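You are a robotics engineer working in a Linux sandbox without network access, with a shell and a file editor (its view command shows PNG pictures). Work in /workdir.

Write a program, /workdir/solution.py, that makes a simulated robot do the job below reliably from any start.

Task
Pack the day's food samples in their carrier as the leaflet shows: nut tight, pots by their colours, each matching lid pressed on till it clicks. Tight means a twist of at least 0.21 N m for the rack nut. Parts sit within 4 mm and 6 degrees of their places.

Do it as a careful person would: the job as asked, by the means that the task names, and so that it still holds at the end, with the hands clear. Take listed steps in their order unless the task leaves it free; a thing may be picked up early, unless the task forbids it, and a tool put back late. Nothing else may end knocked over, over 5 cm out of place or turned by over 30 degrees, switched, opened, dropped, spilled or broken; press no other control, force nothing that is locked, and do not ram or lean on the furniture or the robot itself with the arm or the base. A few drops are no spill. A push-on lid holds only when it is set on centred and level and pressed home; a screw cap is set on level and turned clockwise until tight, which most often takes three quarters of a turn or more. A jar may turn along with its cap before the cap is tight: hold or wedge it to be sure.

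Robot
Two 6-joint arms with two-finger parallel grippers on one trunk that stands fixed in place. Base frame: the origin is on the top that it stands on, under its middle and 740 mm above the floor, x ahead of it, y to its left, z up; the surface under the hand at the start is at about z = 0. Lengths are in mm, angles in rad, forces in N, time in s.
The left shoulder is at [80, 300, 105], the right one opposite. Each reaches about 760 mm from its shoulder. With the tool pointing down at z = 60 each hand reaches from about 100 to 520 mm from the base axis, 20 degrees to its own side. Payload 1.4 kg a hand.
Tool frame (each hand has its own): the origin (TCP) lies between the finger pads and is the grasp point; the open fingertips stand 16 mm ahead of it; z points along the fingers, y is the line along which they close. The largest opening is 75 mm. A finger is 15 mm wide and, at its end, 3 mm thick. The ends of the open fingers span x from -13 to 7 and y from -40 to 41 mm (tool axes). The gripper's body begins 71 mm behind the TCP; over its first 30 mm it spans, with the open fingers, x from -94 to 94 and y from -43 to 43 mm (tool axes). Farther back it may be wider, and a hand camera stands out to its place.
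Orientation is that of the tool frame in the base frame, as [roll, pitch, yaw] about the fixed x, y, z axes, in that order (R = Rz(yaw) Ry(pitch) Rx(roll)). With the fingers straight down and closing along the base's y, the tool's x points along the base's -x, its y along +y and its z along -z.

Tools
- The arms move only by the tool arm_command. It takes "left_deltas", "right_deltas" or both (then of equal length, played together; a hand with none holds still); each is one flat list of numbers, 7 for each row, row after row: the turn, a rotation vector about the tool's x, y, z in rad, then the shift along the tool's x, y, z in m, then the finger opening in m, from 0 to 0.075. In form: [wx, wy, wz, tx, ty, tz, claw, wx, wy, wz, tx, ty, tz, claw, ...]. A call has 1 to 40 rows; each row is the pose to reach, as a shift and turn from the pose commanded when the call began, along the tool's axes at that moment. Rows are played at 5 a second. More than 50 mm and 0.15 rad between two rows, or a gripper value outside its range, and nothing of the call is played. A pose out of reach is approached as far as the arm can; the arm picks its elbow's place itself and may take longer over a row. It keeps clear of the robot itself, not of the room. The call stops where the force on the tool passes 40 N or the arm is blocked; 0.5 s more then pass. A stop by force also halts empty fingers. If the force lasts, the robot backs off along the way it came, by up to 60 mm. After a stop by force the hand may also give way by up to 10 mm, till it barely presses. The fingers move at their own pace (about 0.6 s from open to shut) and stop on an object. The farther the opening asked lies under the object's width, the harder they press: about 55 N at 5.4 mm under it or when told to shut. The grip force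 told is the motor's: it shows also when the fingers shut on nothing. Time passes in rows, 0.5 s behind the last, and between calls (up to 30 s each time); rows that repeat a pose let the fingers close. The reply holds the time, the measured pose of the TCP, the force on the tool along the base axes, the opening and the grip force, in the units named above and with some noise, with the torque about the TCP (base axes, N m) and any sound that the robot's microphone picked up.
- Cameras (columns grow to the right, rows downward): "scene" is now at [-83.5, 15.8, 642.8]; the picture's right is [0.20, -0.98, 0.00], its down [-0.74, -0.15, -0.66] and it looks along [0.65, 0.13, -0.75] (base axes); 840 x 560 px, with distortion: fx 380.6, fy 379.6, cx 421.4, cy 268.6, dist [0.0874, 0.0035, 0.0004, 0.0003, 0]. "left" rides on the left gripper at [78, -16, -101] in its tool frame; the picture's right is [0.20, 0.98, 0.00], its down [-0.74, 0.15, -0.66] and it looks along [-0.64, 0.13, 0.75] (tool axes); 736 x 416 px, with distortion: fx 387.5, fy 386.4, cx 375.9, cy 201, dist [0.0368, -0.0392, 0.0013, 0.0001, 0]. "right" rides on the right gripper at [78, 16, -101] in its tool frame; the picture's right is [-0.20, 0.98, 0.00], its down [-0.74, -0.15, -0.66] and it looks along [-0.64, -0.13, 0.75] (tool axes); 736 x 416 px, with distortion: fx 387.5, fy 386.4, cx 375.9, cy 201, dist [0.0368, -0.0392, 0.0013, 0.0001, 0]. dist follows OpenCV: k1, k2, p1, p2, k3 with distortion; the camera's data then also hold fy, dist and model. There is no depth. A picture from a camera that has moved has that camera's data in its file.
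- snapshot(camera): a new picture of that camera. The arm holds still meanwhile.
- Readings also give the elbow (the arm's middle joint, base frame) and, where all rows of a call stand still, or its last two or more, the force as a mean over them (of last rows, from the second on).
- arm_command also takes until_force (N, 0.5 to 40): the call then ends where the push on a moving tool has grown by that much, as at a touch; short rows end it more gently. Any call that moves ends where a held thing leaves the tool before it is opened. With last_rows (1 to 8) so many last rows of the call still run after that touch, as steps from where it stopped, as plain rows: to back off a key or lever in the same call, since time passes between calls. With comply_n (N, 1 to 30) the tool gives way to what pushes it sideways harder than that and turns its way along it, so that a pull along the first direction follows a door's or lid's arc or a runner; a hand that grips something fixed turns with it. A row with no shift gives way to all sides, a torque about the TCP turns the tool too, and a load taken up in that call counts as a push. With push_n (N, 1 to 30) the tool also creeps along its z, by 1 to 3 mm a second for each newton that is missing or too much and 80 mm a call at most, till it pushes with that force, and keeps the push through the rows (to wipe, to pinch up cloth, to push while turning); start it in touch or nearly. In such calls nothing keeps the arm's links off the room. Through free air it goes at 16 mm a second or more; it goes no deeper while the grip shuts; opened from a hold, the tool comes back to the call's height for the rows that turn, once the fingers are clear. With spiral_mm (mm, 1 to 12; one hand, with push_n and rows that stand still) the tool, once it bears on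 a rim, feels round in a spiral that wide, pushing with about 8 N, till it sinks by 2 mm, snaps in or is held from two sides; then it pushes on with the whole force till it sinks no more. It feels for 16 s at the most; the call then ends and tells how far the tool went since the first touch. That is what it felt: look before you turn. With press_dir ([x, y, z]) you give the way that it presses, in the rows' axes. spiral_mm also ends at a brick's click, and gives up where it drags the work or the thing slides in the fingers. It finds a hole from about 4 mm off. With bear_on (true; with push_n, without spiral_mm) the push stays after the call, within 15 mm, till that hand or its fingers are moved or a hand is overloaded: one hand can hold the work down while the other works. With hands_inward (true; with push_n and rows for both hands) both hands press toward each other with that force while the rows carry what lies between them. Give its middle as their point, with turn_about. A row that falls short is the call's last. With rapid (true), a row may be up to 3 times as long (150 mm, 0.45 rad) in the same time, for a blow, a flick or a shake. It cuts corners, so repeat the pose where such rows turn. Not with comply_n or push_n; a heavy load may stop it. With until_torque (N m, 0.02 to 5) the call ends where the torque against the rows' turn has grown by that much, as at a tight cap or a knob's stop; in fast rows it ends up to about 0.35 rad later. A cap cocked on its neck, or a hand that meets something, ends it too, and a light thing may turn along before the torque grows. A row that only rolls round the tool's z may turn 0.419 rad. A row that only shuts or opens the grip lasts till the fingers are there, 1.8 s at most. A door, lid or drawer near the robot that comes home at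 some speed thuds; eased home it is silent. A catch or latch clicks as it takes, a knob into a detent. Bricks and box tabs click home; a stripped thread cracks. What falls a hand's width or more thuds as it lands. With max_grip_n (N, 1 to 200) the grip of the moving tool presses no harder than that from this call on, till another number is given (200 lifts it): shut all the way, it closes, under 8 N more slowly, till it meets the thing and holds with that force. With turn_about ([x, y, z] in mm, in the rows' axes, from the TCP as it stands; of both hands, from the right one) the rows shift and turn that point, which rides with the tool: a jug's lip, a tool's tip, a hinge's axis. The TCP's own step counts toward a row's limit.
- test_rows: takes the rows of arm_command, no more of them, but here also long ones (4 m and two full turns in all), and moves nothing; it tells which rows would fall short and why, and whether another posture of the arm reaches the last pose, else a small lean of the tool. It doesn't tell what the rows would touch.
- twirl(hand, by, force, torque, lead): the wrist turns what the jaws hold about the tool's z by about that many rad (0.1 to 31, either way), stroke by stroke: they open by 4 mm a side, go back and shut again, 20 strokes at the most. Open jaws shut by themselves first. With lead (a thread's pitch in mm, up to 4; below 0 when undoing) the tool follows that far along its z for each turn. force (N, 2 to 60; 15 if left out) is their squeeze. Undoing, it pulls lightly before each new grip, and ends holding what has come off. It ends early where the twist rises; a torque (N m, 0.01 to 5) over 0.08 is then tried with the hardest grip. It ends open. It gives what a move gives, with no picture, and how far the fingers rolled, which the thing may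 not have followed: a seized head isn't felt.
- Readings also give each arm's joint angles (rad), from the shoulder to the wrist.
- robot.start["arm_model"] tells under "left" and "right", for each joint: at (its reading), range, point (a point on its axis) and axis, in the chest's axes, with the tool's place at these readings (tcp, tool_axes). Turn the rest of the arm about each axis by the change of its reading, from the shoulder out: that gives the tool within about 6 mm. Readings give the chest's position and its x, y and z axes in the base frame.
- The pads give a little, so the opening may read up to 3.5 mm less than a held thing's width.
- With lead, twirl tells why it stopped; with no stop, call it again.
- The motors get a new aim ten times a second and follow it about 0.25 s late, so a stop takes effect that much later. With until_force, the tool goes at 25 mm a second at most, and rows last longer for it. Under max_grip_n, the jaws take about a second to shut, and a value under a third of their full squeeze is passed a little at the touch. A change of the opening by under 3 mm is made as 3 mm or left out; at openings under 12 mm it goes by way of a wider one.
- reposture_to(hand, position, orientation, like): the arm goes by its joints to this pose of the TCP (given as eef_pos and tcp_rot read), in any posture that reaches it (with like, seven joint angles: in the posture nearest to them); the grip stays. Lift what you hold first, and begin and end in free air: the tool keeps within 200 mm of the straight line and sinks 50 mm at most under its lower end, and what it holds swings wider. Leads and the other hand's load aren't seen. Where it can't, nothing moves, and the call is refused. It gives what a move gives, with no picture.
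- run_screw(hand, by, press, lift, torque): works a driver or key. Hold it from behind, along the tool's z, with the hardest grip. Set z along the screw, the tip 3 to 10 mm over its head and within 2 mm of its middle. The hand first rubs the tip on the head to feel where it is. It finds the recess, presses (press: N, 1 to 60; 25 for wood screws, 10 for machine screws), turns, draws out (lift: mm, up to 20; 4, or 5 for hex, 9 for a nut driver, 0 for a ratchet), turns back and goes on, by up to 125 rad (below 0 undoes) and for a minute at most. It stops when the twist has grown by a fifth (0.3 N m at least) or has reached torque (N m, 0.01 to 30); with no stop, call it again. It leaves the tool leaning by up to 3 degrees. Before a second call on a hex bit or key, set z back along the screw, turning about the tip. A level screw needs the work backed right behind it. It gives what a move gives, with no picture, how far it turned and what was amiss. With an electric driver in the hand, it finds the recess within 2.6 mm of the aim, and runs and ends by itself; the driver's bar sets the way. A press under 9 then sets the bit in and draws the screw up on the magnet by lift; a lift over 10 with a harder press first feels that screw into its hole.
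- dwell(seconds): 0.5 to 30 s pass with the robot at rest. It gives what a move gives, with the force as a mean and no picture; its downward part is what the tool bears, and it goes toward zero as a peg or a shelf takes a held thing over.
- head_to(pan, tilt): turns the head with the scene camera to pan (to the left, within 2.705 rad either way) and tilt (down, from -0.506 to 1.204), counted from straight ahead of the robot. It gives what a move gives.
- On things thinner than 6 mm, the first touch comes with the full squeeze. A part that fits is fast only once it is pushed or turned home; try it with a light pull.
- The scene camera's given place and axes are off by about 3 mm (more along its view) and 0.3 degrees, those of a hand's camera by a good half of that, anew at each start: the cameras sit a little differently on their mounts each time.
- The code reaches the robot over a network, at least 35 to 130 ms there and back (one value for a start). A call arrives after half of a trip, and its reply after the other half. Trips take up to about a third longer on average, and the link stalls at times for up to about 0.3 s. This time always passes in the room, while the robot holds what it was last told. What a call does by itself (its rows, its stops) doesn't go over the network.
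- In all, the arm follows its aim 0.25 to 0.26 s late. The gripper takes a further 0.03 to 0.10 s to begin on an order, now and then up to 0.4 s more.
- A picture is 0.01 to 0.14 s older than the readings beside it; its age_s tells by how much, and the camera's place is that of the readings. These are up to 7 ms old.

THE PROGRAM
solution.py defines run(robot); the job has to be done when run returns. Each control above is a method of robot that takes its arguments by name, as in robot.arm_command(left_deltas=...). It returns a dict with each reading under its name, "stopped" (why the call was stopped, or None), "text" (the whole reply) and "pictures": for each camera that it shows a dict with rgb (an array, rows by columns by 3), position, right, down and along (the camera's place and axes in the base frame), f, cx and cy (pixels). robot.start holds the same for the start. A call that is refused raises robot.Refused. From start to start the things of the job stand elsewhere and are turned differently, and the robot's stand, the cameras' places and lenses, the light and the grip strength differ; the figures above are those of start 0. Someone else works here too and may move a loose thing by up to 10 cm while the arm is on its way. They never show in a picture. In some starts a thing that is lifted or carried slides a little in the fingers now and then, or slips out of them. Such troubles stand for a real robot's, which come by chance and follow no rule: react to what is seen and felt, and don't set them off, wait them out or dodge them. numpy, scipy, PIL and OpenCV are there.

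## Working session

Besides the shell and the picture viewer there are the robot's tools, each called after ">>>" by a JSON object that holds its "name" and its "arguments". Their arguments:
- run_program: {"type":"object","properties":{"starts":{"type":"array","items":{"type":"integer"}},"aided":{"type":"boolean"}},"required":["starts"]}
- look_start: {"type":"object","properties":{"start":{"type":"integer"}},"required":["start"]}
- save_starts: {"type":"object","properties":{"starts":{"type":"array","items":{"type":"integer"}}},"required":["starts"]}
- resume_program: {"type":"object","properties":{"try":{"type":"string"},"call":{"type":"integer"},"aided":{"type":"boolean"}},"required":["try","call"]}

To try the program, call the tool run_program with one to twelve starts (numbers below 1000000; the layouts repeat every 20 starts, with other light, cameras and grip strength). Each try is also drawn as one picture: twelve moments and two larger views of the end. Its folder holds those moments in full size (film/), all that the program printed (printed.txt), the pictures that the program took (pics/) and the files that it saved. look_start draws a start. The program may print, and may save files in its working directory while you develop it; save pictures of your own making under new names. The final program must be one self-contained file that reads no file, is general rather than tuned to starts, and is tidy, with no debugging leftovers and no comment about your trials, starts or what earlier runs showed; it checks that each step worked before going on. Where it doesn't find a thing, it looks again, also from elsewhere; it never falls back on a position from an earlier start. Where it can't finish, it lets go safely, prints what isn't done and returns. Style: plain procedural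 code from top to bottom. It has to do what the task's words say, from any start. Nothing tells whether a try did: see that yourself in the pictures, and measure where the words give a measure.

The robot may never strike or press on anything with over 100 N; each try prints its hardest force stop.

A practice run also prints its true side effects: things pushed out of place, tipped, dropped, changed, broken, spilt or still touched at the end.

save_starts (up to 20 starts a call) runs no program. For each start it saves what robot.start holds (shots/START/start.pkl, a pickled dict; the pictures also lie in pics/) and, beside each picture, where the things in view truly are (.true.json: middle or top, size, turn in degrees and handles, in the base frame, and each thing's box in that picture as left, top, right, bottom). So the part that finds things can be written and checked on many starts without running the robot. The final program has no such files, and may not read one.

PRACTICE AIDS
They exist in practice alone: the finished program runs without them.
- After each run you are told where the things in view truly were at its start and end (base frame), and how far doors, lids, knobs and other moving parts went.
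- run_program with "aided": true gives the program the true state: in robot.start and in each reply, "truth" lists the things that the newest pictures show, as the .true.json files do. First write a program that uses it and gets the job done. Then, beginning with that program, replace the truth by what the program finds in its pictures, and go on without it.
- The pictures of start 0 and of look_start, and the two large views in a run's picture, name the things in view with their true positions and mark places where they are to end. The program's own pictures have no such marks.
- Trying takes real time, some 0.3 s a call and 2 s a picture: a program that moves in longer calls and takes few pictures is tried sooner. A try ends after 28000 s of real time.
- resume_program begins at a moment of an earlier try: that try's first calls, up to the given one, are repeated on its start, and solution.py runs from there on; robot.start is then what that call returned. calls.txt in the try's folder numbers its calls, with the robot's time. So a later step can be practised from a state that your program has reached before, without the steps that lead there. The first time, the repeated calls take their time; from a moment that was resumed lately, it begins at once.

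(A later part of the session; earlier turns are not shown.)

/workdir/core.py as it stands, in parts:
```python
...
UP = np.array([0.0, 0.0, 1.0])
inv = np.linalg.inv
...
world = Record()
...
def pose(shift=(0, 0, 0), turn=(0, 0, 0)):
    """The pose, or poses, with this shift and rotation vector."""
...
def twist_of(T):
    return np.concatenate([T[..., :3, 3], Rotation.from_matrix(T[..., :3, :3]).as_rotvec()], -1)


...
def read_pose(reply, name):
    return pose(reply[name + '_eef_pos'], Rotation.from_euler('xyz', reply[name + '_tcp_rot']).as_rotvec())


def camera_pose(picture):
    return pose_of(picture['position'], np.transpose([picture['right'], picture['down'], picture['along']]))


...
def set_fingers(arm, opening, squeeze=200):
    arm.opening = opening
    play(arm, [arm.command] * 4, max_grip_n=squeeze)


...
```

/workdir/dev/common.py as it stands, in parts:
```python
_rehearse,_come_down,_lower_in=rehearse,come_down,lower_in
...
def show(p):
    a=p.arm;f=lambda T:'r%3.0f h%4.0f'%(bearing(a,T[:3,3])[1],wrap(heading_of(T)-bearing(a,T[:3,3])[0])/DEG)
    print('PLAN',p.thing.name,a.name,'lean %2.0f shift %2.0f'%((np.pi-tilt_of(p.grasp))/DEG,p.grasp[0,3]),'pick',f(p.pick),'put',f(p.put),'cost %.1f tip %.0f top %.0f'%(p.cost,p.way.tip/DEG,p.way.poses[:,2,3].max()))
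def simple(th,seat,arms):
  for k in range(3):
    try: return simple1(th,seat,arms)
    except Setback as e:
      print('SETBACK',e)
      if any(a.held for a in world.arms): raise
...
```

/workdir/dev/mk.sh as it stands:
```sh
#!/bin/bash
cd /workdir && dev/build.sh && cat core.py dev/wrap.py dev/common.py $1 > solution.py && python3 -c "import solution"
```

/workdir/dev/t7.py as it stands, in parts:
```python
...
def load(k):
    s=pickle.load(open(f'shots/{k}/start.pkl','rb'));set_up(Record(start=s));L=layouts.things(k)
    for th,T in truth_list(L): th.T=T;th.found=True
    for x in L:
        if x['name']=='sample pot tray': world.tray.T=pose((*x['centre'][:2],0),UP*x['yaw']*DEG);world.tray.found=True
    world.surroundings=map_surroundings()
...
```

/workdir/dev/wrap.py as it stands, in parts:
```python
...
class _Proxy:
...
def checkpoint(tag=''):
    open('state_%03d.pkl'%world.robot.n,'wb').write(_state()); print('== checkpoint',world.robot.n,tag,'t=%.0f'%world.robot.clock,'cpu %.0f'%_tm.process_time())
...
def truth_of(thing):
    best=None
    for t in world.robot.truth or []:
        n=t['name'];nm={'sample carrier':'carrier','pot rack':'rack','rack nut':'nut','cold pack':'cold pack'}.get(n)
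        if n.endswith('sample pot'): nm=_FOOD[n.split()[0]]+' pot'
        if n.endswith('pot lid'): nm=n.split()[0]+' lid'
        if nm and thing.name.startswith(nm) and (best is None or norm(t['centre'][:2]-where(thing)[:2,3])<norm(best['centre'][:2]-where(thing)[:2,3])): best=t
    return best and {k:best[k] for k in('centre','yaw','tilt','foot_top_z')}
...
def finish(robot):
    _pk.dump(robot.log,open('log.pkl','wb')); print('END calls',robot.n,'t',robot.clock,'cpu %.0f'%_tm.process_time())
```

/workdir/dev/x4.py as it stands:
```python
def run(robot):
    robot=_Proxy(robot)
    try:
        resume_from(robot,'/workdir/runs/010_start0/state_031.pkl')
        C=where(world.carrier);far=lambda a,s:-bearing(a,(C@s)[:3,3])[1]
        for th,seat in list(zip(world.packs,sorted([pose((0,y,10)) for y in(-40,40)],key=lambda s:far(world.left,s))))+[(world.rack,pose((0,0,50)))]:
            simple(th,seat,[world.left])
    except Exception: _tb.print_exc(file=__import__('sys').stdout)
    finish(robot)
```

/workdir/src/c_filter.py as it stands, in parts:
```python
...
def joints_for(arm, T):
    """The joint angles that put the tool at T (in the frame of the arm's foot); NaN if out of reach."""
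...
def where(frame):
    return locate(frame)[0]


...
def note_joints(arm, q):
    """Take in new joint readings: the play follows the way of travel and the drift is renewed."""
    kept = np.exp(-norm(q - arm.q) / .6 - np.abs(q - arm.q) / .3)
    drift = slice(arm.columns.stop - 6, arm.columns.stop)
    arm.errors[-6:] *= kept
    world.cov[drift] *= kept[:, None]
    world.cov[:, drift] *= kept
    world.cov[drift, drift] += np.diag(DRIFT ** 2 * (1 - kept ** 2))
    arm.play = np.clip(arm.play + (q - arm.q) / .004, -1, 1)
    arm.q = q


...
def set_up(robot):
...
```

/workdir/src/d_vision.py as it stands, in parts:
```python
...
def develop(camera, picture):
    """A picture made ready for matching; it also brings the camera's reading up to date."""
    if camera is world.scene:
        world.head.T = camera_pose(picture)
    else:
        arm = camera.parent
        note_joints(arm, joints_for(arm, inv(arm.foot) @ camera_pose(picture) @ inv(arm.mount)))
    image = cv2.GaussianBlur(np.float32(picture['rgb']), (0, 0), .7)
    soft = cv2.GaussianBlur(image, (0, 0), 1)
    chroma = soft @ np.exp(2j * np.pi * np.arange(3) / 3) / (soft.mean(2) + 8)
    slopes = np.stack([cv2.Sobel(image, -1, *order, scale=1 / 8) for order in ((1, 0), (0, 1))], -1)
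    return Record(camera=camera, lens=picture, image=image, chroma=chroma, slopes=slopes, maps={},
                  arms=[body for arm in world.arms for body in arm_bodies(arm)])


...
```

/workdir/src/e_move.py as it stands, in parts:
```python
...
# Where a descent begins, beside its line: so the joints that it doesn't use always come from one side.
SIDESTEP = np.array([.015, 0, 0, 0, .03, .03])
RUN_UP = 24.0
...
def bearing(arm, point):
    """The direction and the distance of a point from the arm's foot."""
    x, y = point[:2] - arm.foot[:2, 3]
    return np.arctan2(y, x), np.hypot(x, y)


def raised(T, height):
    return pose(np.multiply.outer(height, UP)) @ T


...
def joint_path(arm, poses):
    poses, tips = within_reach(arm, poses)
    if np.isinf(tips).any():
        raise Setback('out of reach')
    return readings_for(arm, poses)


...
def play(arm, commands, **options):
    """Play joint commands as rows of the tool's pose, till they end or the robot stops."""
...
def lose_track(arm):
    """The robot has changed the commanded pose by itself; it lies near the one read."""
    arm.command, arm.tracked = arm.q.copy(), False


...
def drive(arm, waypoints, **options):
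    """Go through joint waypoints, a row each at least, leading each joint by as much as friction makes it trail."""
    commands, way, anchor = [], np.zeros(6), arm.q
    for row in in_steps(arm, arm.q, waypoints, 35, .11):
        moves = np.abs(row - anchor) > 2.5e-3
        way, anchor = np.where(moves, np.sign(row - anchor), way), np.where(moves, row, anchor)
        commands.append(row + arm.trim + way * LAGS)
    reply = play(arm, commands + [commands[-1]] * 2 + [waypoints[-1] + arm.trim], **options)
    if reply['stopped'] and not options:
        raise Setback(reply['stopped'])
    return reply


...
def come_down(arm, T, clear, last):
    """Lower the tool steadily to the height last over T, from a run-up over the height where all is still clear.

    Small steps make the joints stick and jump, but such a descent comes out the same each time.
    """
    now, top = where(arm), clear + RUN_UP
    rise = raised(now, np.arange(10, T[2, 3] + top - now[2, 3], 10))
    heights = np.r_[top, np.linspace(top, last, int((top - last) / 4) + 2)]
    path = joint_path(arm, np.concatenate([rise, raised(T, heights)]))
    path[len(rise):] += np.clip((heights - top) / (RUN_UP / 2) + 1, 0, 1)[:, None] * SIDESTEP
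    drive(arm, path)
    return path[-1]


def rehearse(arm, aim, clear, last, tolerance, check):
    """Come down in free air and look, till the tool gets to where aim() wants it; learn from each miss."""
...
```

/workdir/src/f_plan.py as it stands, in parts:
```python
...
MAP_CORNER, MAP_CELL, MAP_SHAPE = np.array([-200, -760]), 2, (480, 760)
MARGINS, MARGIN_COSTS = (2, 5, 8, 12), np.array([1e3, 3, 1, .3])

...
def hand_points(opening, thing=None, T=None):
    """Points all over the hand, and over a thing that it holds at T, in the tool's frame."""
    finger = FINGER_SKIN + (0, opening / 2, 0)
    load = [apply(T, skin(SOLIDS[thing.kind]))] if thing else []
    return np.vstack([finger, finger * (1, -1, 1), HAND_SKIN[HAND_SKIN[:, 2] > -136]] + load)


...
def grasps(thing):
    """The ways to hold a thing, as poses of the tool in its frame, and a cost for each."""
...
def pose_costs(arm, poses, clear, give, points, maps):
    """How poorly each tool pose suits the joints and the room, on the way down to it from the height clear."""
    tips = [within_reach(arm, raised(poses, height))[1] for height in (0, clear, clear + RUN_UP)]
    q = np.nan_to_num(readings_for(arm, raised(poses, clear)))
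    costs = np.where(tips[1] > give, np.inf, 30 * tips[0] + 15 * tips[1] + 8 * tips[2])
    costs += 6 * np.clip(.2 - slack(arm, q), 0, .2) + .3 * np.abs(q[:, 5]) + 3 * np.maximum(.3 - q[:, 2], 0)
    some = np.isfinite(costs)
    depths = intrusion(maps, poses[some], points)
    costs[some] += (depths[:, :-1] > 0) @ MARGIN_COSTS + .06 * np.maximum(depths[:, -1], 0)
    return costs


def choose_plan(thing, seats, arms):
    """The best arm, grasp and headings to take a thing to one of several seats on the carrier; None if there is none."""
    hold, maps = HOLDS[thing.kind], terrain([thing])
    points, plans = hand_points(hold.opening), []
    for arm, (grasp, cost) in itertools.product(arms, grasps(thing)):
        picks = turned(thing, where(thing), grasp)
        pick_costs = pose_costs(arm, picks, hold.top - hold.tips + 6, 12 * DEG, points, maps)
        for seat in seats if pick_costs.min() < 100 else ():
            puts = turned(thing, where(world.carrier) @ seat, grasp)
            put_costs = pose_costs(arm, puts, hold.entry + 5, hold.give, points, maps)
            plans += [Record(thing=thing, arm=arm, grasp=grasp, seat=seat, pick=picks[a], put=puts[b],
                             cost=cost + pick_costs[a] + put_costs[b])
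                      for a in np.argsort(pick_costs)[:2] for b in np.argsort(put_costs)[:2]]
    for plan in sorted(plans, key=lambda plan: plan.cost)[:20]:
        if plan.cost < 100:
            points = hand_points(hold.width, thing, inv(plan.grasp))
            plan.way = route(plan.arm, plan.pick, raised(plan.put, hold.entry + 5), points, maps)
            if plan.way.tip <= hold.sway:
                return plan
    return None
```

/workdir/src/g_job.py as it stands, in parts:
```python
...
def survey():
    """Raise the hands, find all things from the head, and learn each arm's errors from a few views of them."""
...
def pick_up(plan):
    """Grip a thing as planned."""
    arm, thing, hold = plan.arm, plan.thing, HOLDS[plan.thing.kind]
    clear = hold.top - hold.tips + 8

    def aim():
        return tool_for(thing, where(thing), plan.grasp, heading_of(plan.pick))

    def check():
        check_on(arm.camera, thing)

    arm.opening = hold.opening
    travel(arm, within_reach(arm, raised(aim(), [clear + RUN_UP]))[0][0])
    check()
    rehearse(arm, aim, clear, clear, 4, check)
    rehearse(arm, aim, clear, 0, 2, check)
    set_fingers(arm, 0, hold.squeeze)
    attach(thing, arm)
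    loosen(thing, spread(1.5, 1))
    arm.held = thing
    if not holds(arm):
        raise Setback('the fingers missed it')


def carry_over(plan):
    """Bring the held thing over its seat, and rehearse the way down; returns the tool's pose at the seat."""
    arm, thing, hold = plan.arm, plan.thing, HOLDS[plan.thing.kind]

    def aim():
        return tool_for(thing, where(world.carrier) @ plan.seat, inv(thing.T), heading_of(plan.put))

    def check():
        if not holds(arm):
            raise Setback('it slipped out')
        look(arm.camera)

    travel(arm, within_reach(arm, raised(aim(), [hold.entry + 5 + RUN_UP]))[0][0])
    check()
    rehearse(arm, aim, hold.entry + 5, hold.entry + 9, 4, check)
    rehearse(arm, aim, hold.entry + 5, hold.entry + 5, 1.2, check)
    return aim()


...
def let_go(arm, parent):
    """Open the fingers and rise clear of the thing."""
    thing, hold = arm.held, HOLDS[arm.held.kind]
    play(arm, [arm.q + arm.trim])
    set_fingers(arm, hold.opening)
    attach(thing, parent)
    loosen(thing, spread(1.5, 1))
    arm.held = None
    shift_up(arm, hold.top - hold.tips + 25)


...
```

>>> {"name": "resume_program", "arguments": {"try": "010_start0", "call": 31, "aided": true}}

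```text
start 0: the program ran to its end; ended at 141 s after 2 calls; force stops 0; side effects: none; picture: runs/011_start0/film.png
truly, at the start (base frame, mm): sample carrier middle [282.0, 60.0, 53.0], turned -82.0 degrees; cold pack middle [253.0, 309.0, 15.0], turned -92.0 degrees; cold pack middle [325.0, 306.0, 15.0], turned -92.0 degrees; pot rack middle [441.0, 311.0, 33.0], turned 85.0 degrees; lentil sample pot middle [381.0, -260.0, 37.0], turned -92.0 degrees; omelette sample pot middle [254.0, -176.0, 37.0], turned -92.0 degrees; salad sample pot middle [384.0, -180.0, 37.0], turned -92.0 degrees; custard sample pot middle [251.0, -256.0, 37.0], turned -92.0 degrees; rack nut middle [237.0, -108.0, 11.0], turned -100.0 degrees; red pot lid middle [320.0, -138.0, 10.0], turned -92.0 degrees; blue pot lid middle [455.0, -133.0, 10.0], turned -92.0 degrees; green pot lid middle [451.0, -263.0, 10.0], turned -92.0 degrees; yellow pot lid middle [317.0, -223.0, 10.0], turned -92.0 degrees; cold pack tray middle [365.0, 305.0, 6.0], turned -92.0 degrees; sample pot tray middle [358.0, -189.0, 5.0], turned -92.0 degrees; red napkin middle [323.0, -445.0, 25.0], its own corners [[270.0, -353.0, 6.0], [270.0, -498.0, 7.0], [350.0, -537.0, 49.0], [384.0, -357.0, 6.0]], 35% lying open
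truly, at the end (base frame, mm): sample carrier middle [282.0, 60.0, 53.0], turned -82.0 degrees; cold pack middle [253.0, 309.0, 15.0], turned -92.0 degrees; cold pack middle [338.0, 334.0, 15.0], turned -93.0 degrees; pot rack middle [441.0, 311.0, 33.0], turned 85.0 degrees; lentil sample pot middle [381.0, -260.0, 37.0], turned -92.0 degrees; omelette sample pot middle [254.0, -176.0, 37.0], turned -92.0 degrees; salad sample pot middle [384.0, -180.0, 37.0], turned -92.0 degrees; custard sample pot middle [251.0, -256.0, 37.0], turned -92.0 degrees; rack nut middle [237.0, -108.0, 11.0], turned -100.0 degrees; red pot lid middle [320.0, -138.0, 10.0], turned -92.0 degrees; blue pot lid middle [455.0, -133.0, 10.0], turned -92.0 degrees; green pot lid middle [451.0, -263.0, 10.0], turned -92.0 degrees; yellow pot lid middle [317.0, -223.0, 10.0], turned -92.0 degrees; cold pack tray middle [365.0, 305.0, 6.0], turned -92.0 degrees; red napkin middle [323.0, -445.0, 25.0], its own corners [[270.0, -353.0, 6.0], [270.0, -498.0, 7.0], [350.0, -537.0, 49.0], [384.0, -357.0, 6.0]], 35% lying open; cane basket middle [295.0, -428.0, 20.0], turned -90.0 degrees
PLAN cold pack 1 left lean  5 shift 29 pick r271 h  81 put r376 h -37 cost 1.9 tip 0 top 142
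  look 33 left: rack 0.99/0.3 1.3,0.2 | !!cp1 0.34/0.6 0.0,0.0 | cp2 1.00/0.5 0.1,0.1
SETBACK it has moved
Traceback (most recent call last):
  File "solution.py", line 1315, in run
    simple(th,seat,[world.left])
    ~~~~~~^^^^^^^^^^^^^^^^^^^^^^
  File "solution.py", line 1298, in simple
    try: return simple1(th,seat,arms)
                ~~~~~~~^^^^^^^^^^^^^^
  File "solution.py", line 1303, in simple1
    p=choose_plan(th,[seat],arms);show(p);arm=p.arm
                                  ~~~~^^^
  File "solution.py", line 1294, in show
    a=p.arm;f=lambda T:'r%3.0f h%4.0f'%(bearing(a,T[:3,3])[1],wrap(heading_of(T)-bearing(a,T[:3,3])[0])/DEG)
      ^^^^^
AttributeError: 'NoneType' object has no attribute 'arm'
END calls 33 t 141.1 cpu 3
```

```bash
cd /workdir && python3 - <<'E'
p='/workdir/src/f_plan.py';s=open(p).read()
s=s.replace("np.array([1e3, 3, 1, .3])","np.array([10, 3, 1, .3])")
s=s.replace("costs[some] += (depths[:, :-1] > 0) @ MARGIN_COSTS + .06 * np.maximum(depths[:, -1], 0)","costs[some] += (depths[:, :-1] > 0) @ MARGIN_COSTS + np.maximum(depths[:, [0, -1]], 0) @ (3, .06)")
s=s.replace('''    points, plans = hand_points(hold.opening), []
    for arm, (grasp, cost) in itertools.product(arms, grasps(thing)):
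        picks''','''    plans = []
    for arm, opening, (grasp, cost) in itertools.product(arms, (hold.opening, hold.width + 7), grasps(thing)):
        points, cost = hand_points(opening), cost + .25 * (hold.opening - opening)
        if cost > min([plan.cost for plan in plans], default=np.inf) + 1:
            continue
        picks''')
s=s.replace("pick_costs.min() < 100","pick_costs.min() < 45").replace("plan.cost < 100","plan.cost < 45")
s=s.replace("Record(thing=thing, arm=arm, grasp=grasp, seat=seat,","Record(thing=thing, arm=arm, grasp=grasp, opening=opening, seat=seat,")
open(p,'w').write(s)
p='/workdir/src/g_job.py';s=open(p).read()
s=s.replace("    arm.opening = hold.opening\n","    arm.opening = arm.release = plan.opening\n").replace("set_fingers(arm, hold.opening)","set_fingers(arm, arm.release)")
open(p,'w').write(s)
E
sed -i "s/print('PLAN',p.thing.name,a.name,/print('PLAN',p.thing.name,a.name,'open',p.opening,/" dev/common.py
dev/mk.sh dev/x4.py
```

```text
(no output)
```

>>> {"name": "resume_program", "arguments": {"try": "010_start0", "call": 31, "aided": true}}

```text
start 0: the program ran to its end; ended at 318 s after 80 calls; force stops 0; side effects: none; picture: runs/012_start0/film.png
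truly, at the start (base frame, mm): sample carrier middle [282.0, 60.0, 53.0], turned -82.0 degrees; cold pack middle [253.0, 309.0, 15.0], turned -92.0 degrees; cold pack middle [325.0, 306.0, 15.0], turned -92.0 degrees; pot rack middle [441.0, 311.0, 33.0], turned 85.0 degrees; lentil sample pot middle [381.0, -260.0, 37.0], turned -92.0 degrees; omelette sample pot middle [254.0, -176.0, 37.0], turned -92.0 degrees; salad sample pot middle [384.0, -180.0, 37.0], turned -92.0 degrees; custard sample pot middle [251.0, -256.0, 37.0], turned -92.0 degrees; rack nut middle [237.0, -108.0, 11.0], turned -100.0 degrees; red pot lid middle [320.0, -138.0, 10.0], turned -92.0 degrees; blue pot lid middle [455.0, -133.0, 10.0], turned -92.0 degrees; green pot lid middle [451.0, -263.0, 10.0], turned -92.0 degrees; yellow pot lid middle [317.0, -223.0, 10.0], turned -92.0 degrees; cold pack tray middle [365.0, 305.0, 6.0], turned -92.0 degrees; sample pot tray middle [358.0, -189.0, 5.0], turned -92.0 degrees; red napkin middle [323.0, -445.0, 25.0], its own corners [[270.0, -353.0, 6.0], [270.0, -498.0, 7.0], [350.0, -537.0, 49.0], [384.0, -357.0, 6.0]], 35% lying open
truly, at the end (base frame, mm): sample carrier middle [282.0, 60.0, 53.0], turned -82.0 degrees; cold pack middle [242.0, 56.0, 27.0], turned -82.0 degrees; cold pack middle [320.0, 65.0, 21.0], turned 98.0 degrees; pot rack middle [282.0, 60.0, 85.0], turned 86.0 degrees; lentil sample pot middle [381.0, -260.0, 37.0], turned -92.0 degrees; omelette sample pot middle [254.0, -176.0, 37.0], turned -92.0 degrees; salad sample pot middle [384.0, -180.0, 37.0], turned -92.0 degrees; custard sample pot middle [251.0, -256.0, 37.0], turned -92.0 degrees; rack nut middle [237.0, -108.0, 11.0], turned -100.0 degrees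; red pot lid middle [320.0, -138.0, 10.0], turned -92.0 degrees; blue pot lid middle [455.0, -133.0, 10.0], turned -92.0 degrees; green pot lid middle [451.0, -263.0, 10.0], turned -92.0 degrees; yellow pot lid middle [317.0, -223.0, 10.0], turned -92.0 degrees; red napkin middle [323.0, -445.0, 25.0], its own corners [[270.0, -353.0, 6.0], [270.0, -498.0, 7.0], [350.0, -537.0, 49.0], [384.0, -357.0, 6.0]], 35% lying open; cane basket middle [295.0, -428.0, 20.0], turned -90.0 degrees; cold pack tray middle [365.0, 305.0, 6.0], turned -92.0 degrees
hearse at 40: track [-1.9  1.7  4.6] miss [-2.8  2.4  4.4] rot [ 0.3  0.  -0. ] trim [-2.  4. -1.  0. -2. -0.]
  look 95 left: rack 0.94/0.7 0.1,0.0 | blid 1.00/0.3 0.8,0.2
    rehearse at 40: track [ 1.3 -0.8  0.9] miss [ 0.  -1.1  0.8] rot [-0.2 -0.1 -0.2] trim [-0.  2.  4. -2. -3. -1.]
  look 97 left: rack 0.89/0.7 0.3,0.0
    rehearse at 0: track [-0.4 -0.3  0.5] miss [-1.4 -0.4  0.2] rot [0.2 0.1 0.3] trim [ 1.  2.  6. -5.  0.  6.]
  gripped 21.1 [ -0.02  -0.22  -0.74  -0.34  -0.01 179.66]
== checkpoint 98 gripped t=290 cpu 20
  look 100 left: rack 0.86/0.6 0.9,0.3 | rpot 0.79/1.0 0.5,0.0 | bpot 0.93/0.6 0.2,0.0 | gpot 0.83/1.0 0.1,0.0 | glid 1.00/0.4 0.1,0.0 | ylid 0.98/0.9 0.1,0.1 | nut 0.97/0.6 0.2,0.0 | ptray 0.96/0.3 0.3,0.2
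  look 102 left: rack 0.86/0.6 0.1,0.0 | rpot 0.73/0.6 0.5,0.0 | bpot 0.95/0.5 0.2,0.0 | gpot 0.93/0.9 0.0,0.0 | glid 1.00/0.3 0.0,0.0 | ylid 1.00/1.0 0.0,0.0 | nut 0.97/0.6 0.1,0.0
    rehearse at 64: track [ 0.6  0.2 -7.1] miss [ 0.3 -0.5 -7.4] rot [ 0.6  0.7 -0.4] trim [  0. -13.  -3.   4.  -2.  -2.]
  look 104 left: rack 0.86/0.6 0.0,0.0 | rpot 0.68/0.8 0.7,0.1 | bpot 0.88/0.5 0.1,0.0 | gpot 0.79/1.0 0.1,0.0 | glid 1.00/0.3 0.1,0.0 | ylid 0.98/1.0 0.0,0.0 | nut 0.98/0.7 0.1,0.0
    rehearse at 60: track [-0.   0.2  0.2] miss [-0.4 -0.4  0.1] rot [0.1 0.  0. ] trim [ -0. -14.  -2.   3.  -1.  -2.]
  in hand [  0.36   0.33  -0.02  -0.44  -0.32 179.89] {'centre': [282.0, 60.0, 130.0], 'yaw': 98.0, 'tilt': 0, 'foot_top_z': [109.0, 151.0]} {'centre': [282.0, 60.0, 53.0], 'yaw': -82.0, 'tilt': 0, 'foot_top_z': [0.0, 105.0]}
== checkpoint 104 over t=305 cpu 23
  left 55.122818021462706
  look 107 left: rack 0.85/0.6 0.0,0.0 | rpot 0.72/0.8 0.8,0.0 | bpot 0.98/0.6 0.2,0.0 | gpot 0.80/1.0 0.0,0.0 | glid 1.00/0.3 0.1,0.0 | ylid 0.98/1.0 0.0,0.0 | nut 0.97/0.6 0.1,0.0
   (np.float64(2.223856849833433), np.float64(55.340339546888984), np.float64(0.018106191170743365))
  look 111 left: !!rack 0.12/0.7 0.0,0.0 | rpot 0.77/1.0 1.0,0.1 | bpot 0.95/1.0 0.2,0.0 | gpot 0.83/0.9 0.1,0.0 | ypot 0.65/0.6 0.1,0.0 | rlid 1.00/0.5 0.0,0.0 | ylid 0.97/1.0 0.0,0.0 | nut 1.00/0.4 0.1,0.0 | ptray 0.97/0.3 0.1,0.0
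  offset (np.float64(1.7950416713720156), np.float64(55.87107022069232), np.float64(0.017626346340732298)) {'centre': [282.0, 60.0, 85.0], 'yaw': 86.0, 'tilt': 0, 'foot_top_z': [64.0, 105.0]} {'centre': [282.0, 60.0, 53.0], 'yaw': -82.0, 'tilt': 0, 'foot_top_z': [0.0, 105.0]}
== checkpoint 111 placed t=318 cpu 25
END calls 111 t 318.3 cpu 25
```

```bash
cd /workdir; cut -c1-230 runs/012_start0/printed.txt | sed -e 's/np.float64//g' | head -90
```

```text
PLAN cold pack 1 left open 68 lean  5 shift 29 pick r271 h  81 put r376 h -37 cost 1.9 tip 0 top 142
  look 33 left: rack 0.99/0.3 1.4,0.2 | !!cp1 0.34/0.6 0.0,0.0 | cp2 1.00/0.5 0.2,0.1
SETBACK it has moved
PLAN cold pack 1 left open 57.0 lean  5 shift 29 pick r288 h  75 put r376 h -37 cost 6.0 tip 0 top 142
  look 35 left: rack 0.96/0.2 0.9,0.1 | cp1 1.00/0.6 0.1,0.1 | cp2 1.00/0.5 0.0,0.0
  look 37 left: cp1 1.00/0.6 0.9,0.1 | cp2 1.00/0.5 0.1,0.0
    rehearse at 22: track [1.7 0.8 1.6] miss [1.4 1.5 1.1] rot [-0.  -0.4 -0.1] trim [-3. -5.  2.  0. -3. -3.]
  look 39 left: cp1 0.89/0.6 0.6,0.1 | cp2 1.00/0.4 0.1,0.0
    rehearse at 0: track [-0.2 -1.1 -0. ] miss [-0.4  0.7 -0.2] rot [0.2 0.2 0.2] trim [ 2. -6.  4. -3. -0.  4.]
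  gripped 49.6 [ 0.09  0.11  0.25 -0.22  0.1  -0.27]
== checkpoint 40 gripped t=156 cpu 5
  look 43 left: carrier 0.94/0.3 1.3,0.1 | cp1 0.96/0.6 0.8,0.3 | gpot 0.86/0.6 0.5,0.0 | rlid 1.00/0.3 0.2,0.0 | glid 1.00/0.4 0.1,0.0 | ylid 1.00/0.3 0.0,0.0 | nut 0.92/0.8 0.0,0.0
  look 45 left: carrier 0.95/0.3 0.8,0.1 | cp1 0.92/0.6 0.0,0.1 | gpot 0.88/0.3 0.3,0.1 | rlid 1.00/0.5 0.1,0.0 | ylid 1.00/0.3 0.1,0.0 | nut 0.89/0.6 0.1,0.0
    rehearse at 49: track [-0.7 -0.3 -5.1] miss [-1.3 -0.8 -4.7] rot [-0.2  0.4 -0. ] trim [ -0.  -8. -13.  12.  -8.   2.]
  look 47 left: carrier 0.90/0.3 0.2,0.0 | cp1 0.94/0.6 0.0,0.0 | gpot 0.79/0.4 0.1,0.0 | rlid 1.00/0.4 0.0,0.0 | glid 1.00/0.3 0.1,0.0 | ylid 1.00/0.3 0.0,0.0 | nut 0.93/0.7 0.0,0.0
    rehearse at 45: track [ 2.  -0.5  3.7] miss [ 1.1 -1.4  3.7] rot [-0.2 -0.3 -0. ] trim [  2. -10.   4.   3.  -4.   3.]
  look 49 left: carrier 0.94/0.3 0.3,0.0 | cp1 0.92/0.6 0.0,0.0 | gpot 0.83/0.3 0.1,0.0 | rlid 1.00/0.5 0.0,0.0 | ylid 1.00/0.3 0.0,0.0 | nut 0.89/0.6 0.0,0.0
    rehearse at 45: track [-0.6  0.4 -0.6] miss [-1.5 -0.1 -0.9] rot [ 0.   0.3 -0.1] trim [ -1. -10.   2.   2.  -6.  -0.]
  look 51 left: carrier 0.94/0.3 0.1,0.0 | cp1 0.92/0.6 0.0,0.0 | gpot 0.86/0.3 0.1,0.0 | rlid 1.00/0.5 0.0,0.0 | ylid 1.00/0.3 0.0,0.0 | nut 0.91/0.5 0.0,0.0
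    rehearse at 45: track [-0.7 -0.5 -1.8] miss [-1.5 -1.3 -2.3] rot [-0.   0.3 -0.1] trim [ -1. -11.  -1.   4.  -9.  -1.]
  look 53 left: carrier 0.92/0.3 0.2,0.0 | cp1 0.91/0.6 0.0,0.0 | gpot 0.76/0.3 0.0,0.0 | rlid 1.00/0.5 0.0,0.0 | ylid 1.00/0.3 0.0,0.0 | nut 0.92/0.6 0.0,0.0
    rehearse at 45: track [-0.4  0.   0.3] miss [-1.1 -1.1  0.2] rot [ 0.1  0.1 -0.1] trim [ -1. -11.  -1.   4.  -8.  -1.]
  look 55 left: carrier 0.91/0.3 0.6,0.1 | cp1 0.92/0.6 0.0,0.0 | gpot 0.81/0.3 0.0,0.0 | rlid 1.00/0.5 0.1,0.0 | ylid 1.00/0.3 0.1,0.0 | nut 0.89/0.5 0.0,0.0
    rehearse at 45: track [-0.6  0.3 -1.1] miss [-1.6 -0.9 -1.5] rot [ 0.3 -0.   0. ] trim [ -0. -10.  -4.   6.  -6.  -0.]
  in hand [-0.69  0.2   0.28  0.03  0.14 -0.05] {'centre': [320.0, 67.0, 65.0], 'yaw': 98.0, 'tilt': 0, 'foot_top_z': [53.0, 76.0]} {'centre': [282.0, 60.0, 53.0], 'yaw': -82.0, 'tilt': 0, 'foot_top_z': [0.0, 105.0]}
== checkpoint 55 over t=194 cpu 11
  left 1.0020885789700102
  look 61 left: carrier 0.82/0.3 0.5,0.1 | cp1 0.94/0.6 0.0,0.0
   ((1.4223529335264604), (0.621907439104687), (0.014236933707208237))
  look 65 left: carrier 0.88/0.4 0.5,0.1 | cp1 1.00/0.6 2.4,0.6 | gpot 0.83/0.3 0.1,0.0 | rlid 1.00/0.6 0.0,0.0 | ylid 1.00/0.4 0.0,0.0 | nut 0.65/0.3 0.0,0.0
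  offset ((1.5555524788662072), (-0.8405579255931084), (0.006854466925607253)) {'centre': [320.0, 65.0, 21.0], 'yaw': 98.0, 'tilt': 0, 'foot_top_z': [10.0, 32.0]} {'centre': [282.0, 60.0, 53.0], 'yaw'
== checkpoint 65 placed t=211 cpu 12
PLAN cold pack 2 left open 68 lean  0 shift 24 pick r195 h -87 put r328 h -27 cost 1.2 tip 0 top 143
  look 67 left: rack 1.00/0.3 1.4,0.2 | cp2 1.00/0.6 0.5,0.1
  look 69 left: cp2 1.00/0.6 0.3,0.1
    rehearse at 22: track [ 0.7 -0.1  2.3] miss [-1.  -0.2  2.2] rot [ 0.1 -0.3  0.1] trim [ 2. -9.  3. -0. -2.  7.]
  look 71 left: cp2 0.94/0.7 0.6,0.1
    rehearse at 0: track [-1.9  0.5  0.1] miss [-3.1  0.5 -0.3] rot [ 0.1 -0.  -0.2] trim [ 2.  0. -4. -2. -1.  3.]
  look 73 left: cp2 0.91/0.7 0.1,0.0
    rehearse at 0: track [ 1.3 -0.5 -1. ] miss [-0.9 -0.7 -1.5] rot [-0.1  0.1 -0.1] trim [ 2. -4. -4.  3. -2.  3.]
  gripped 49.6 [  -0.97   -1.65    1.     -0.17   -0.21 -179.94]
== checkpoint 74 gripped t=234 cpu 14
  look 76 left: carrier 1.00/0.3 1.5,0.2 | cp1 1.00/0.5 0.8,0.3 | cp2 0.98/0.5 1.9,0.3 | bpot 0.93/0.3 0.3,0.1 | rlid 0.97/0.5 0.1,0.0 | ylid 0.98/0.7 0.0,0.0
  look 78 left: carrier 1.00/0.3 0.7,0.1 | cp1 1.00/0.5 0.2,0.1 | cp2 0.98/0.5 0.0,0.0 | rlid 0.98/0.8 0.2,0.0 | ylid 1.00/0.3 0.1,0.0 | nut 0.88/0.3 0.1,0.1
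    rehearse at 49: track [ 0.8 -0.5 -0. ] miss [ 0.7 -1.  -0.1] rot [-0.5  0.1  0.2] trim [ 0. -4. -3.  7. -7.  3.]
  look 80 left: carrier 0.97/0.3 0.1,0.0 | cp1 1.00/0.5 0.1,0.0 | cp2 0.98/0.5 0.0,0.0 | rlid 0.98/0.8 0.2,0.1 | nut 0.96/0.4 0.1,0.0
    rehearse at 45: track [ 0.8  0.1 -0.9] miss [ 0.2 -1.  -1. ] rot [-0.1  0.   0. ] trim [-0. -7. -3. 11. -8.  3.]
  in hand [ -0.76   0.23   1.44   0.05  -0.26 179.89] {'centre': [242.0, 54.0, 65.0], 'yaw': -82.0, 'tilt': 0, 'foot_top_z': [54.0, 76.0]} {'centre': [282.0, 60.0, 53.0], 'yaw': -82.0, 'tilt': 0, 'foot_top_z': [0.0, 105.0]}
== checkpoint 80 over t=250 cpu 16
  left 11.50732002774459
  look 85 left: carrier 0.81/0.3 0.5,0.0 | cp1 0.82/0.4 0.1,0.1 | cp2 0.98/0.5 0.0,0.0 | nut 0.94/0.3 0.1,0.1
   ((2.187532930294525), (11.679187270931205), (0.0031749074330685817))
  look 89 left: carrier 0.92/0.4 0.5,0.1 | cp1 0.93/0.4 0.1,0.0 | cp2 0.92/0.6 6.7,14.3 | rlid 0.97/1.0 0.0,0.0 | nut 0.92/0.8 0.0,0.0
  offset ((3.9379777028957306), (6.581923868535348), (0.24719903779518554)) {'centre': [242.0, 56.0, 27.0], 'yaw': -82.0, 'tilt': 14, 'foot_top_z': [10.0, 44.0]} {'centre': [282.0, 60.0, 53.0], 'yaw':
== checkpoint 89 placed t=266 cpu 18
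PLAN rack left open 46 lean  5 shift -0 pick r383 h -51 put r328 h  10 cost 0.6 tip 0 top 145
  look 91 left: rack 0.98/0.7 0.7,0.2 | blid 1.00/0.3 1.2,0.1
  look 93 left: rack 0.93/0.7 1.0,0.1
    rehearse at 40: track [-1.9  1.7  4.6] miss [-2.8  2.4  4.4] rot [ 0.3  0.  -0. ] trim [-2.  4. -1.  0. -2. -0.]
  look 95 left: rack 0.94/0.7 0.1,0.0 | blid 1.00/0.3 0.8,0.2
    rehearse at 40: track [ 1.3 -0.8  0.9] miss [ 0.  -1.1  0.8] rot [-0.2 -0.1 -0.2] trim [-0.  2.  4. -2. -3. -1.]
  look 97 left: rack 0.89/0.7 0.3,0.0
    rehearse at 0: track [-0.4 -0.3  0.5] miss [-1.4 -0.4  0.2] rot [0.2 0.1 0.3] trim [ 1.  2.  6. -5.  0.  6.]
  gripped 21.1 [ -0.02  -0.22  -0.74  -0.34  -0.01 179.66]
== checkpoint 98 gripped t=290 cpu 20
  look 100 left: rack 0.86/0.6 0.9,0.3 | rpot 0.79/1.0 0.5,0.0 | bpot 0.93/0.6 0.2,0.0 | gpot 0.83/1.0 0.1,0.0 | glid 1.00/0.4 0.1,0.0 | ylid 0.98/0.9 0.1,0.1 | nut 0.97/0.6 0.2,0.0 | ptray 0.96/0.3 0.3,0.2
  look 102 left: rack 0.86/0.6 0.1,0.0 | rpot 0.73/0.6 0.5,0.0 | bpot 0.95/0.5 0.2,0.0 | gpot 0.93/0.9 0.0,0.0 | glid 1.00/0.3 0.0,0.0 | ylid 1.00/1.0 0.0,0.0 | nut 0.97/0.6 0.1,0.0
    rehearse at 64: track [ 0.6  0.2 -7.1] miss [ 0.3 -0.5 -7.4] rot [ 0.6  0.7 -0.4] trim [  0. -13.  -3.   4.  -2.  -2.]
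  look 104 left: rack 0.86/0.6 0.0,0.0 | rpot 0.68/0.8 0.7,0.1 | bpot 0.88/0.5 0.1,0.0 | gpot 0.79/1.0 0.1,0.0 | glid 1.00/0.3 0.1,0.0 | ylid 0.98/1.0 0.0,0.0 | nut 0.98/0.7 0.1,0.0
    rehearse at 60: track [-0.   0.2  0.2] miss [-0.4 -0.4  0.1] rot [0.1 0.  0. ] trim [ -0. -14.  -2.   3.  -1.  -2.]
  in hand [  0.36   0.33  -0.02  -0.44  -0.32 179.89] {'centre': [282.0, 60.0, 130.0], 'yaw': 98.0, 'tilt': 0, 'foot_top_z': [109.0, 151.0]} {'centre': [282.0, 60.0, 53.0], 'yaw': -82.0, 'tilt': 0, 'foot_top_z': [0.0, 105.0]}
== checkpoint 104 over t=305 cpu 23
  left 55.122818021462706
  look 107 left: rack 0.85/0.6 0.0,0.0 | rpot 0.72/0.8 0.8,0.0 | bpot 0.98/0.6 0.2,0.0 | gpot 0.80/1.0 0.0,0.0 | glid 1.00/0.3 0.1,0.0 | ylid 0.98/1.0 0.0,0.0 | nut 0.97/0.6 0.1,0.0
   ((2.223856849833433), (55.340339546888984), (0.018106191170743365))
  look 111 left: !!rack 0.12/0.7 0.0,0.0 | rpot 0.77/1.0 1.0,0.1 | bpot 0.95/1.0 0.2,0.0 | gpot 0.83/0.9 0.1,0.0 | ypot 0.65/0.6 0.1,0.0 | rlid 1.00/0.5 0.0,0.0 | ylid 0.97/1.0 0.0,0.0 | nut 1.00/0.4 0.1,0.0 | ptray 0.97/0.3 0.1,0
  offset ((1.7950416713720156), (55.87107022069232), (0.017626346340732298)) {'centre': [282.0, 60.0, 85.0], 'yaw': 86.0, 'tilt': 0, 'foot_top_z': [64.0, 105.0]} {'centre': [282.0, 60.0, 53.0], 'yaw':
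== checkpoint 111 placed t=318 cpu 25
END calls 111 t 318.3 cpu 25
```

View /workdir/runs/012_start0/film.png

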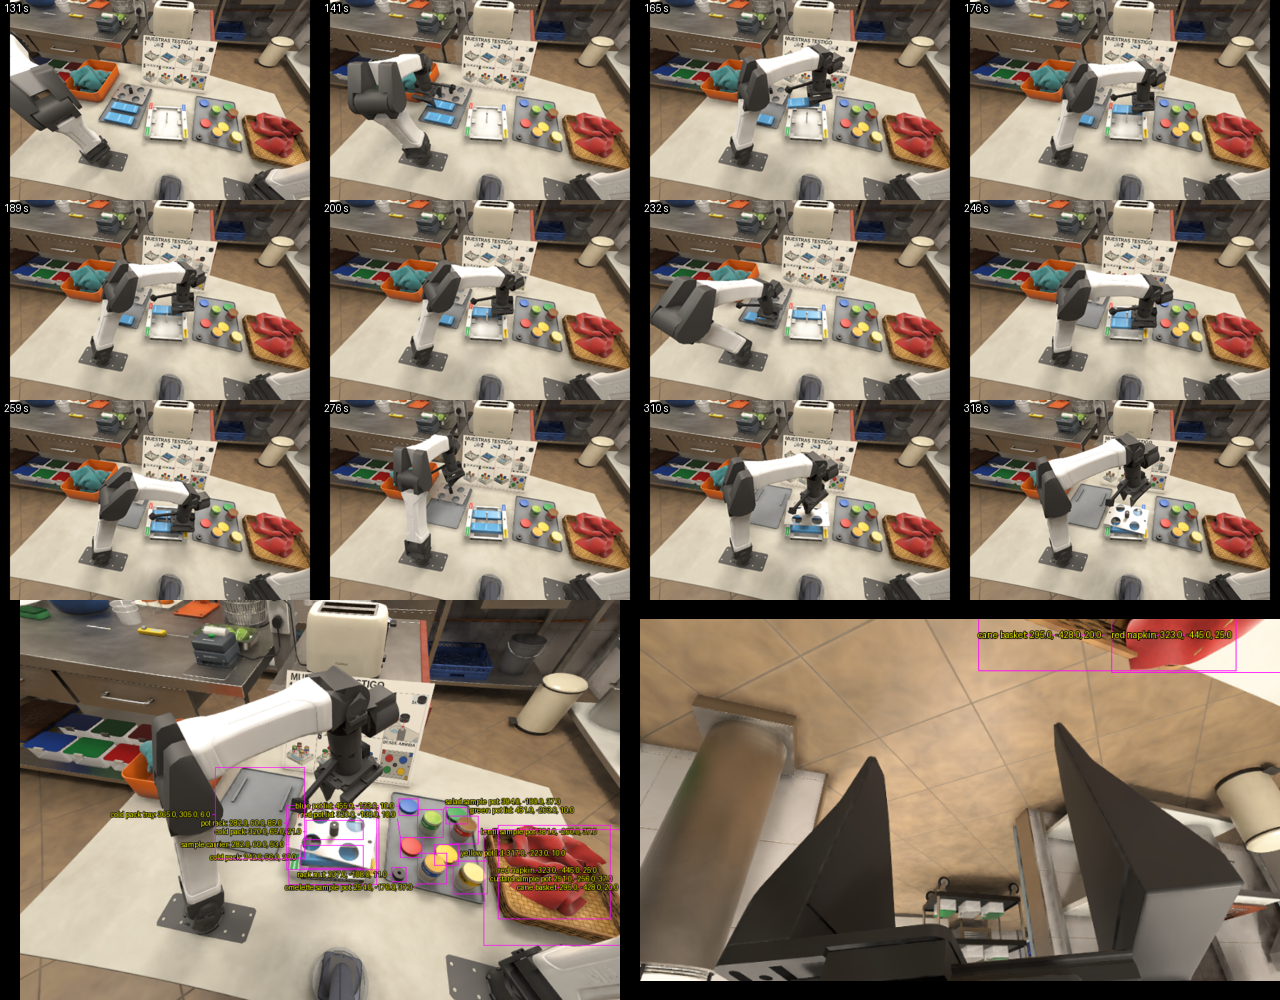

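```bash
cd /workdir && cat > dev/t8.py <<'E'
import sys,glob; sys.path.insert(0,'dev')
from t1 import *
run=sys.argv[1];L=pickle.load(open(run+'/log.pkl','rb'));last=None
for n,name,k,r in L:
    if name!='snapshot': last=r;continue
    if last is None: continue
    st,cam,pic=pickle.load(open(run+'/look_%03d.pkl'%n,'rb'))
    if cam=='scene': continue
    vars(world).update(pickle.loads(st));arm=getattr(world,cam)
    M=inv(read_pose(last,cam))@camera_pose(pic)
    print(n,cam,M[:3,3],twist_of(inv(arm.mount)@M)[3:]*1e3, 'tcp shift',(camera_pose(pic)@inv(arm.mount)-read_pose(last,cam))[:3,3]@read_pose(last,cam)[:3,:3])
print(arm.mount[:3,3],[k for k in L[1][3]],L[1][3]['text'][:600],last['left_eef_pos'],last['left_tcp_rot'],pic)
E
python3 dev/t8.py runs/012_start0 | tail -32; python3 dev/t8.py runs/010_start0 | head -11
```

```text
33 left [  76.88  -15.01 -100.6 ] [-1.77 -0.69 -2.01] tcp shift [-1.62  0.59  0.37]
35 left [  77.39  -15.29 -100.77] [-0.32 -1.68 -0.69] tcp shift [-0.99  0.16  0.31]
37 left [  77.13  -15.05 -100.9 ] [-1.76 -1.89 -0.01] tcp shift [-1.39  0.41  0.06]
39 left [  77.33  -15.06 -101.02] [-1.71 -1.29 -0.95] tcp shift [-1.17  0.47 -0.05]
43 left [  78.83  -17.06 -100.77] [-0.87 -0.45 -1.51] tcp shift [ 0.43 -1.44  0.26]
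45 left [  78.25  -16.76 -101.11] [ 1.69 -2.5  -0.42] tcp shift [ 0.05 -1.45  0.13]
47 left [  78.48  -16.77 -101.11] [-0.61 -1.33 -0.78] tcp shift [ 0.08 -1.26 -0.05]
49 left [  78.52  -16.83 -100.93] [ 0.19 -1.87 -0.15] tcp shift [ 0.18 -1.41  0.19]
51 left [  78.53  -16.93 -100.6 ] [-0.1  -0.36  0.33] tcp shift [ 0.21 -1.31  0.5 ]
53 left [  78.28  -16.87 -100.96] [ 1.04 -2.09 -0.79] tcp shift [ 0.03 -1.5   0.22]
55 left [  77.92  -17.08 -101.19] [ 0.82 -0.84 -1.13] tcp shift [-0.32 -1.55 -0.02]
61 left [  78.3   -16.89 -100.9 ] [ 0.35 -1.3   0.74] tcp shift [-0.01 -1.39  0.23]
65 left [  78.29  -16.9  -100.8 ] [-0.18 -0.66 -0.14] tcp shift [-0.05 -1.32  0.29]
67 left [  78.23  -16.96 -100.97] [ 0.25 -1.58 -0.82] tcp shift [-0.09 -1.51  0.16]
69 left [  78.47  -17.22 -100.82] [-1.08 -1.42  0.54] tcp shift [ 0.02 -1.71  0.2 ]
71 left [  77.89  -16.96 -100.72] [ 0.89 -2.37  0.24] tcp shift [-0.39 -1.62  0.46]
73 left [  78.21  -17.43 -100.82] [-0.05 -1.24 -0.69] tcp shift [-0.14 -1.92  0.28]
76 left [  78.24  -16.52 -100.82] [ 0.94 -2.49 -0.15] tcp shift [-0.04 -1.19  0.36]
78 left [  78.37  -16.85 -100.92] [-0.78 -1.31 -0.5 ] tcp shift [-0.04 -1.34  0.12]
80 left [  78.42  -16.85 -101.05] [ 0.74 -1.1   0.32] tcp shift [ 0.16 -1.34  0.11]
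85 left [  78.31  -16.69 -100.97] [ 0.06 -1.84 -0.88] tcp shift [-0.04 -1.26  0.14]
89 left [  78.52  -17.39 -100.65] [-0.66 -0.82  0.07] tcp shift [ 0.13 -1.82  0.4 ]
91 left [  78.72  -16.52 -100.84] [-0.68 -1.59  0.05] tcp shift [ 0.31 -1.04  0.21]
93 left [  78.79  -16.24 -101.25] [ 0.72 -2.57 -0.89] tcp shift [ 0.49 -0.92 -0.08]
95 left [  78.75  -16.42 -101.  ] [-0.91 -1.54 -0.04] tcp shift [ 0.31 -0.94  0.03]
97 left [  78.71  -16.66 -100.89] [ 0.48  0.14 -0.08] tcp shift [ 0.46 -0.99  0.26]
100 left [  78.9   -16.36 -100.88] [-0.46 -0.85  0.47] tcp shift [ 0.53 -0.79  0.19]
102 left [  78.74  -16.05 -100.66] [ 0.34 -0.06  0.82] tcp shift [ 0.47 -0.4   0.47]
104 left [  78.67  -16.32 -101.24] [-0.2  -0.79  0.96] tcp shift [ 0.33 -0.75 -0.15]
107 left [  78.74  -16.19 -101.08] [-0.53 -1.09  0.16] tcp shift [ 0.35 -0.65 -0.01]
111 left [  78.52  -15.96 -100.76] [-0.58 -1.21  0.02] tcp shift [ 0.13 -0.43  0.29]
[  78.3   -15.66 -101.11] ['stopped', 'text', 'taken', 'truth'] taken [280.2, 61.5, 193.9] [-3.105, 0.183, 2.518] {'position': array([195.4, 107.4, 279.2]), 'right': array([ 0.41,  0.91, -0.07]), 'down': array([ 0.6 , -0.21,  0.77]), 'along': array([ 0.69, -0.36, -0.63]), 'f': 387.5, 'cx': 375.9, 'cy': 201.0, 'fy': 386.4, 'dist': array([ 0.04, -0.04,  0.  ,  0.  ,  0.  ]), 'model': 'radial', 'age_s': 0.039}
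8 left [  78.54  -16.15 -100.78] [-0.36 -0.65 -0.88] tcp shift [ 0.18 -0.56  0.3 ]
10 left [  78.17  -15.2  -100.99] [-0.77 -0.69 -0.04] tcp shift [-0.23  0.4   0.05]
12 left [  79.08  -16.01 -100.96] [-0.03 -1.38  0.58] tcp shift [ 0.74 -0.51  0.15]
14 left [  78.74  -15.56 -100.55] [-0.88 -0.68  0.72] tcp shift [0.34 0.04 0.49]
16 left [  78.15  -16.91 -100.84] [ 0.32 -1.69 -1.15] tcp shift [-0.17 -1.48  0.29]
21 right [  77.75   15.57 -101.41] [-1.21  0.34 -1.5 ] tcp shift [ 0.22 -0.13  0.02]
23 right [  77.61   15.91 -101.24] [-1.36 -0.8  -0.73] tcp shift [0.1  0.06 0.17]
25 right [  77.27   15.92 -101.04] [-0.66 -0.5  -0.64] tcp shift [-0.19  0.13  0.43]
27 right [  77.88   16.13 -101.42] [-1.6  -1.41 -0.47] tcp shift [ 0.35  0.21 -0.02]
29 right [  77.43   15.65 -101.1 ] [-0.54  0.04 -1.03] tcp shift [-0.03 -0.07  0.38]
33 left [  77.31  -15.42 -100.41] [-1.88 -2.01 -0.16] tcp shift [-1.23  0.03  0.55]
```

```bash
cd /workdir && python3 - <<'E'
p='/workdir/src/d_vision.py';s=open(p).read()
s=s.replace('''    """A picture made ready for matching; it also brings the camera's reading up to date."""
    if camera is world.scene:
        world.head.T = camera_pose(picture)
    else:
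        arm = camera.parent
        note_joints(arm, joints_for(arm, inv(arm.foot) @ camera_pose(picture) @ inv(arm.mount)))
''','''    """A picture made ready for matching."""
''')
open(p,'w').write(s)
p='/workdir/src/c_filter.py';s=open(p).read()
s=s.replace('''    """Take in new joint readings: the play follows the way of travel and the drift is renewed."""''','''    """Take in new joint readings; the farther the arm has gone, the more of its drift is new."""''')
s=s.replace("    arm.play = np.clip(arm.play + (q - arm.q) / .004, -1, 1)\n","")
open(p,'w').write(s)
p='/workdir/src/e_move.py';s=open(p).read()
s=s.replace("    reply = play(arm, commands + [commands[-1]] * 2","    arm.play = np.where(way == 0, arm.play, way)\n    reply = play(arm, commands + [commands[-1]] * 2")
s=s.replace("SIDESTEP = np.array([.015, 0, 0, 0, .03, .03])","SIDESTEP = np.array([.015, -.03, 0, 0, .03, .03])")
s=s.replace("np.clip((heights - top) / (RUN_UP / 2) + 1, 0, 1)","np.clip((heights - top) / (.8 * RUN_UP) + 1, 0, 1)")
open(p,'w').write(s)
p='/workdir/src/g_job.py';s=open(p).read()
s=s.replace("rehearse(arm, aim, hold.entry + 5, hold.entry + 9, 4, check)","rehearse(arm, aim, hold.entry + 12, hold.entry + 12, 6, check)")
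open(p,'w').write(s)
E
cat > dev/x4.py <<'E'
def feel(arm,force=8,mm=4):
    down=(where(arm)[:3,:3].T@-UP).tolist();z=where(arm)[:3,3]
    r=play(arm,[arm.command]*3,push_n=force,spiral_mm=mm,press_dir=down);lose_track(arm)
    print('  spiral moved',where(arm)[:3,3]-z,r['text'][-400:] if 0 else '');return r
def lower_in(arm,T,entry):
    left=_lower_in(arm,T,entry);print('  lower_in left',left,'off',where(arm)[:3,3]-T[:3,3])
    if left>2.5:
        checkpoint('stuck');feel(arm);left=where(arm)[2,3]-T[2,3]
        before=np.inf
        while 1.5 < left < before - 2:
            drive(arm, joint_path(arm, raised(T, np.linspace(left, max(left - 12, -2.5), 4)[1:])))
            left, before = where(arm)[2, 3] - T[2, 3], left
            print('  left',left)
    return left
def run(robot):
    robot=_Proxy(robot)
    try:
        set_up(robot);survey()
        for th in world.things: print(th.name,th.found,where(th)[:3,3],truth_of(th))
        checkpoint('surveyed')
        C=where(world.carrier);far=lambda a,s:-bearing(a,(C@s)[:3,3])[1]
        for th,seat in list(zip(world.packs,sorted([pose((0,y,10)) for y in(-40,40)],key=lambda s:far(world.left,s))))+[(world.rack,pose((0,0,50)))]:
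            simple(th,seat,[world.left])
    except Exception: _tb.print_exc(file=__import__('sys').stdout)
    finish(robot)
E
cat > dev/p.sh <<'E'
#!/bin/bash
# short view of a run's printout:  p.sh NNN [grep -v pattern]
sed -e 's/np.float64//g' -e 's/\([0-9]\.[0-9][0-9]\)[0-9]*/\1/g' -e "s/'centre': //g; s/'foot_top_z': //g; s/  */ /g" /workdir/runs/$1_*/printed.txt | grep -v -E "${2:-^ look|^== }" | cut -c1-${3:-220}
E
chmod +x dev/p.sh; dev/mk.sh dev/x4.py
```

```text
(no output)
```

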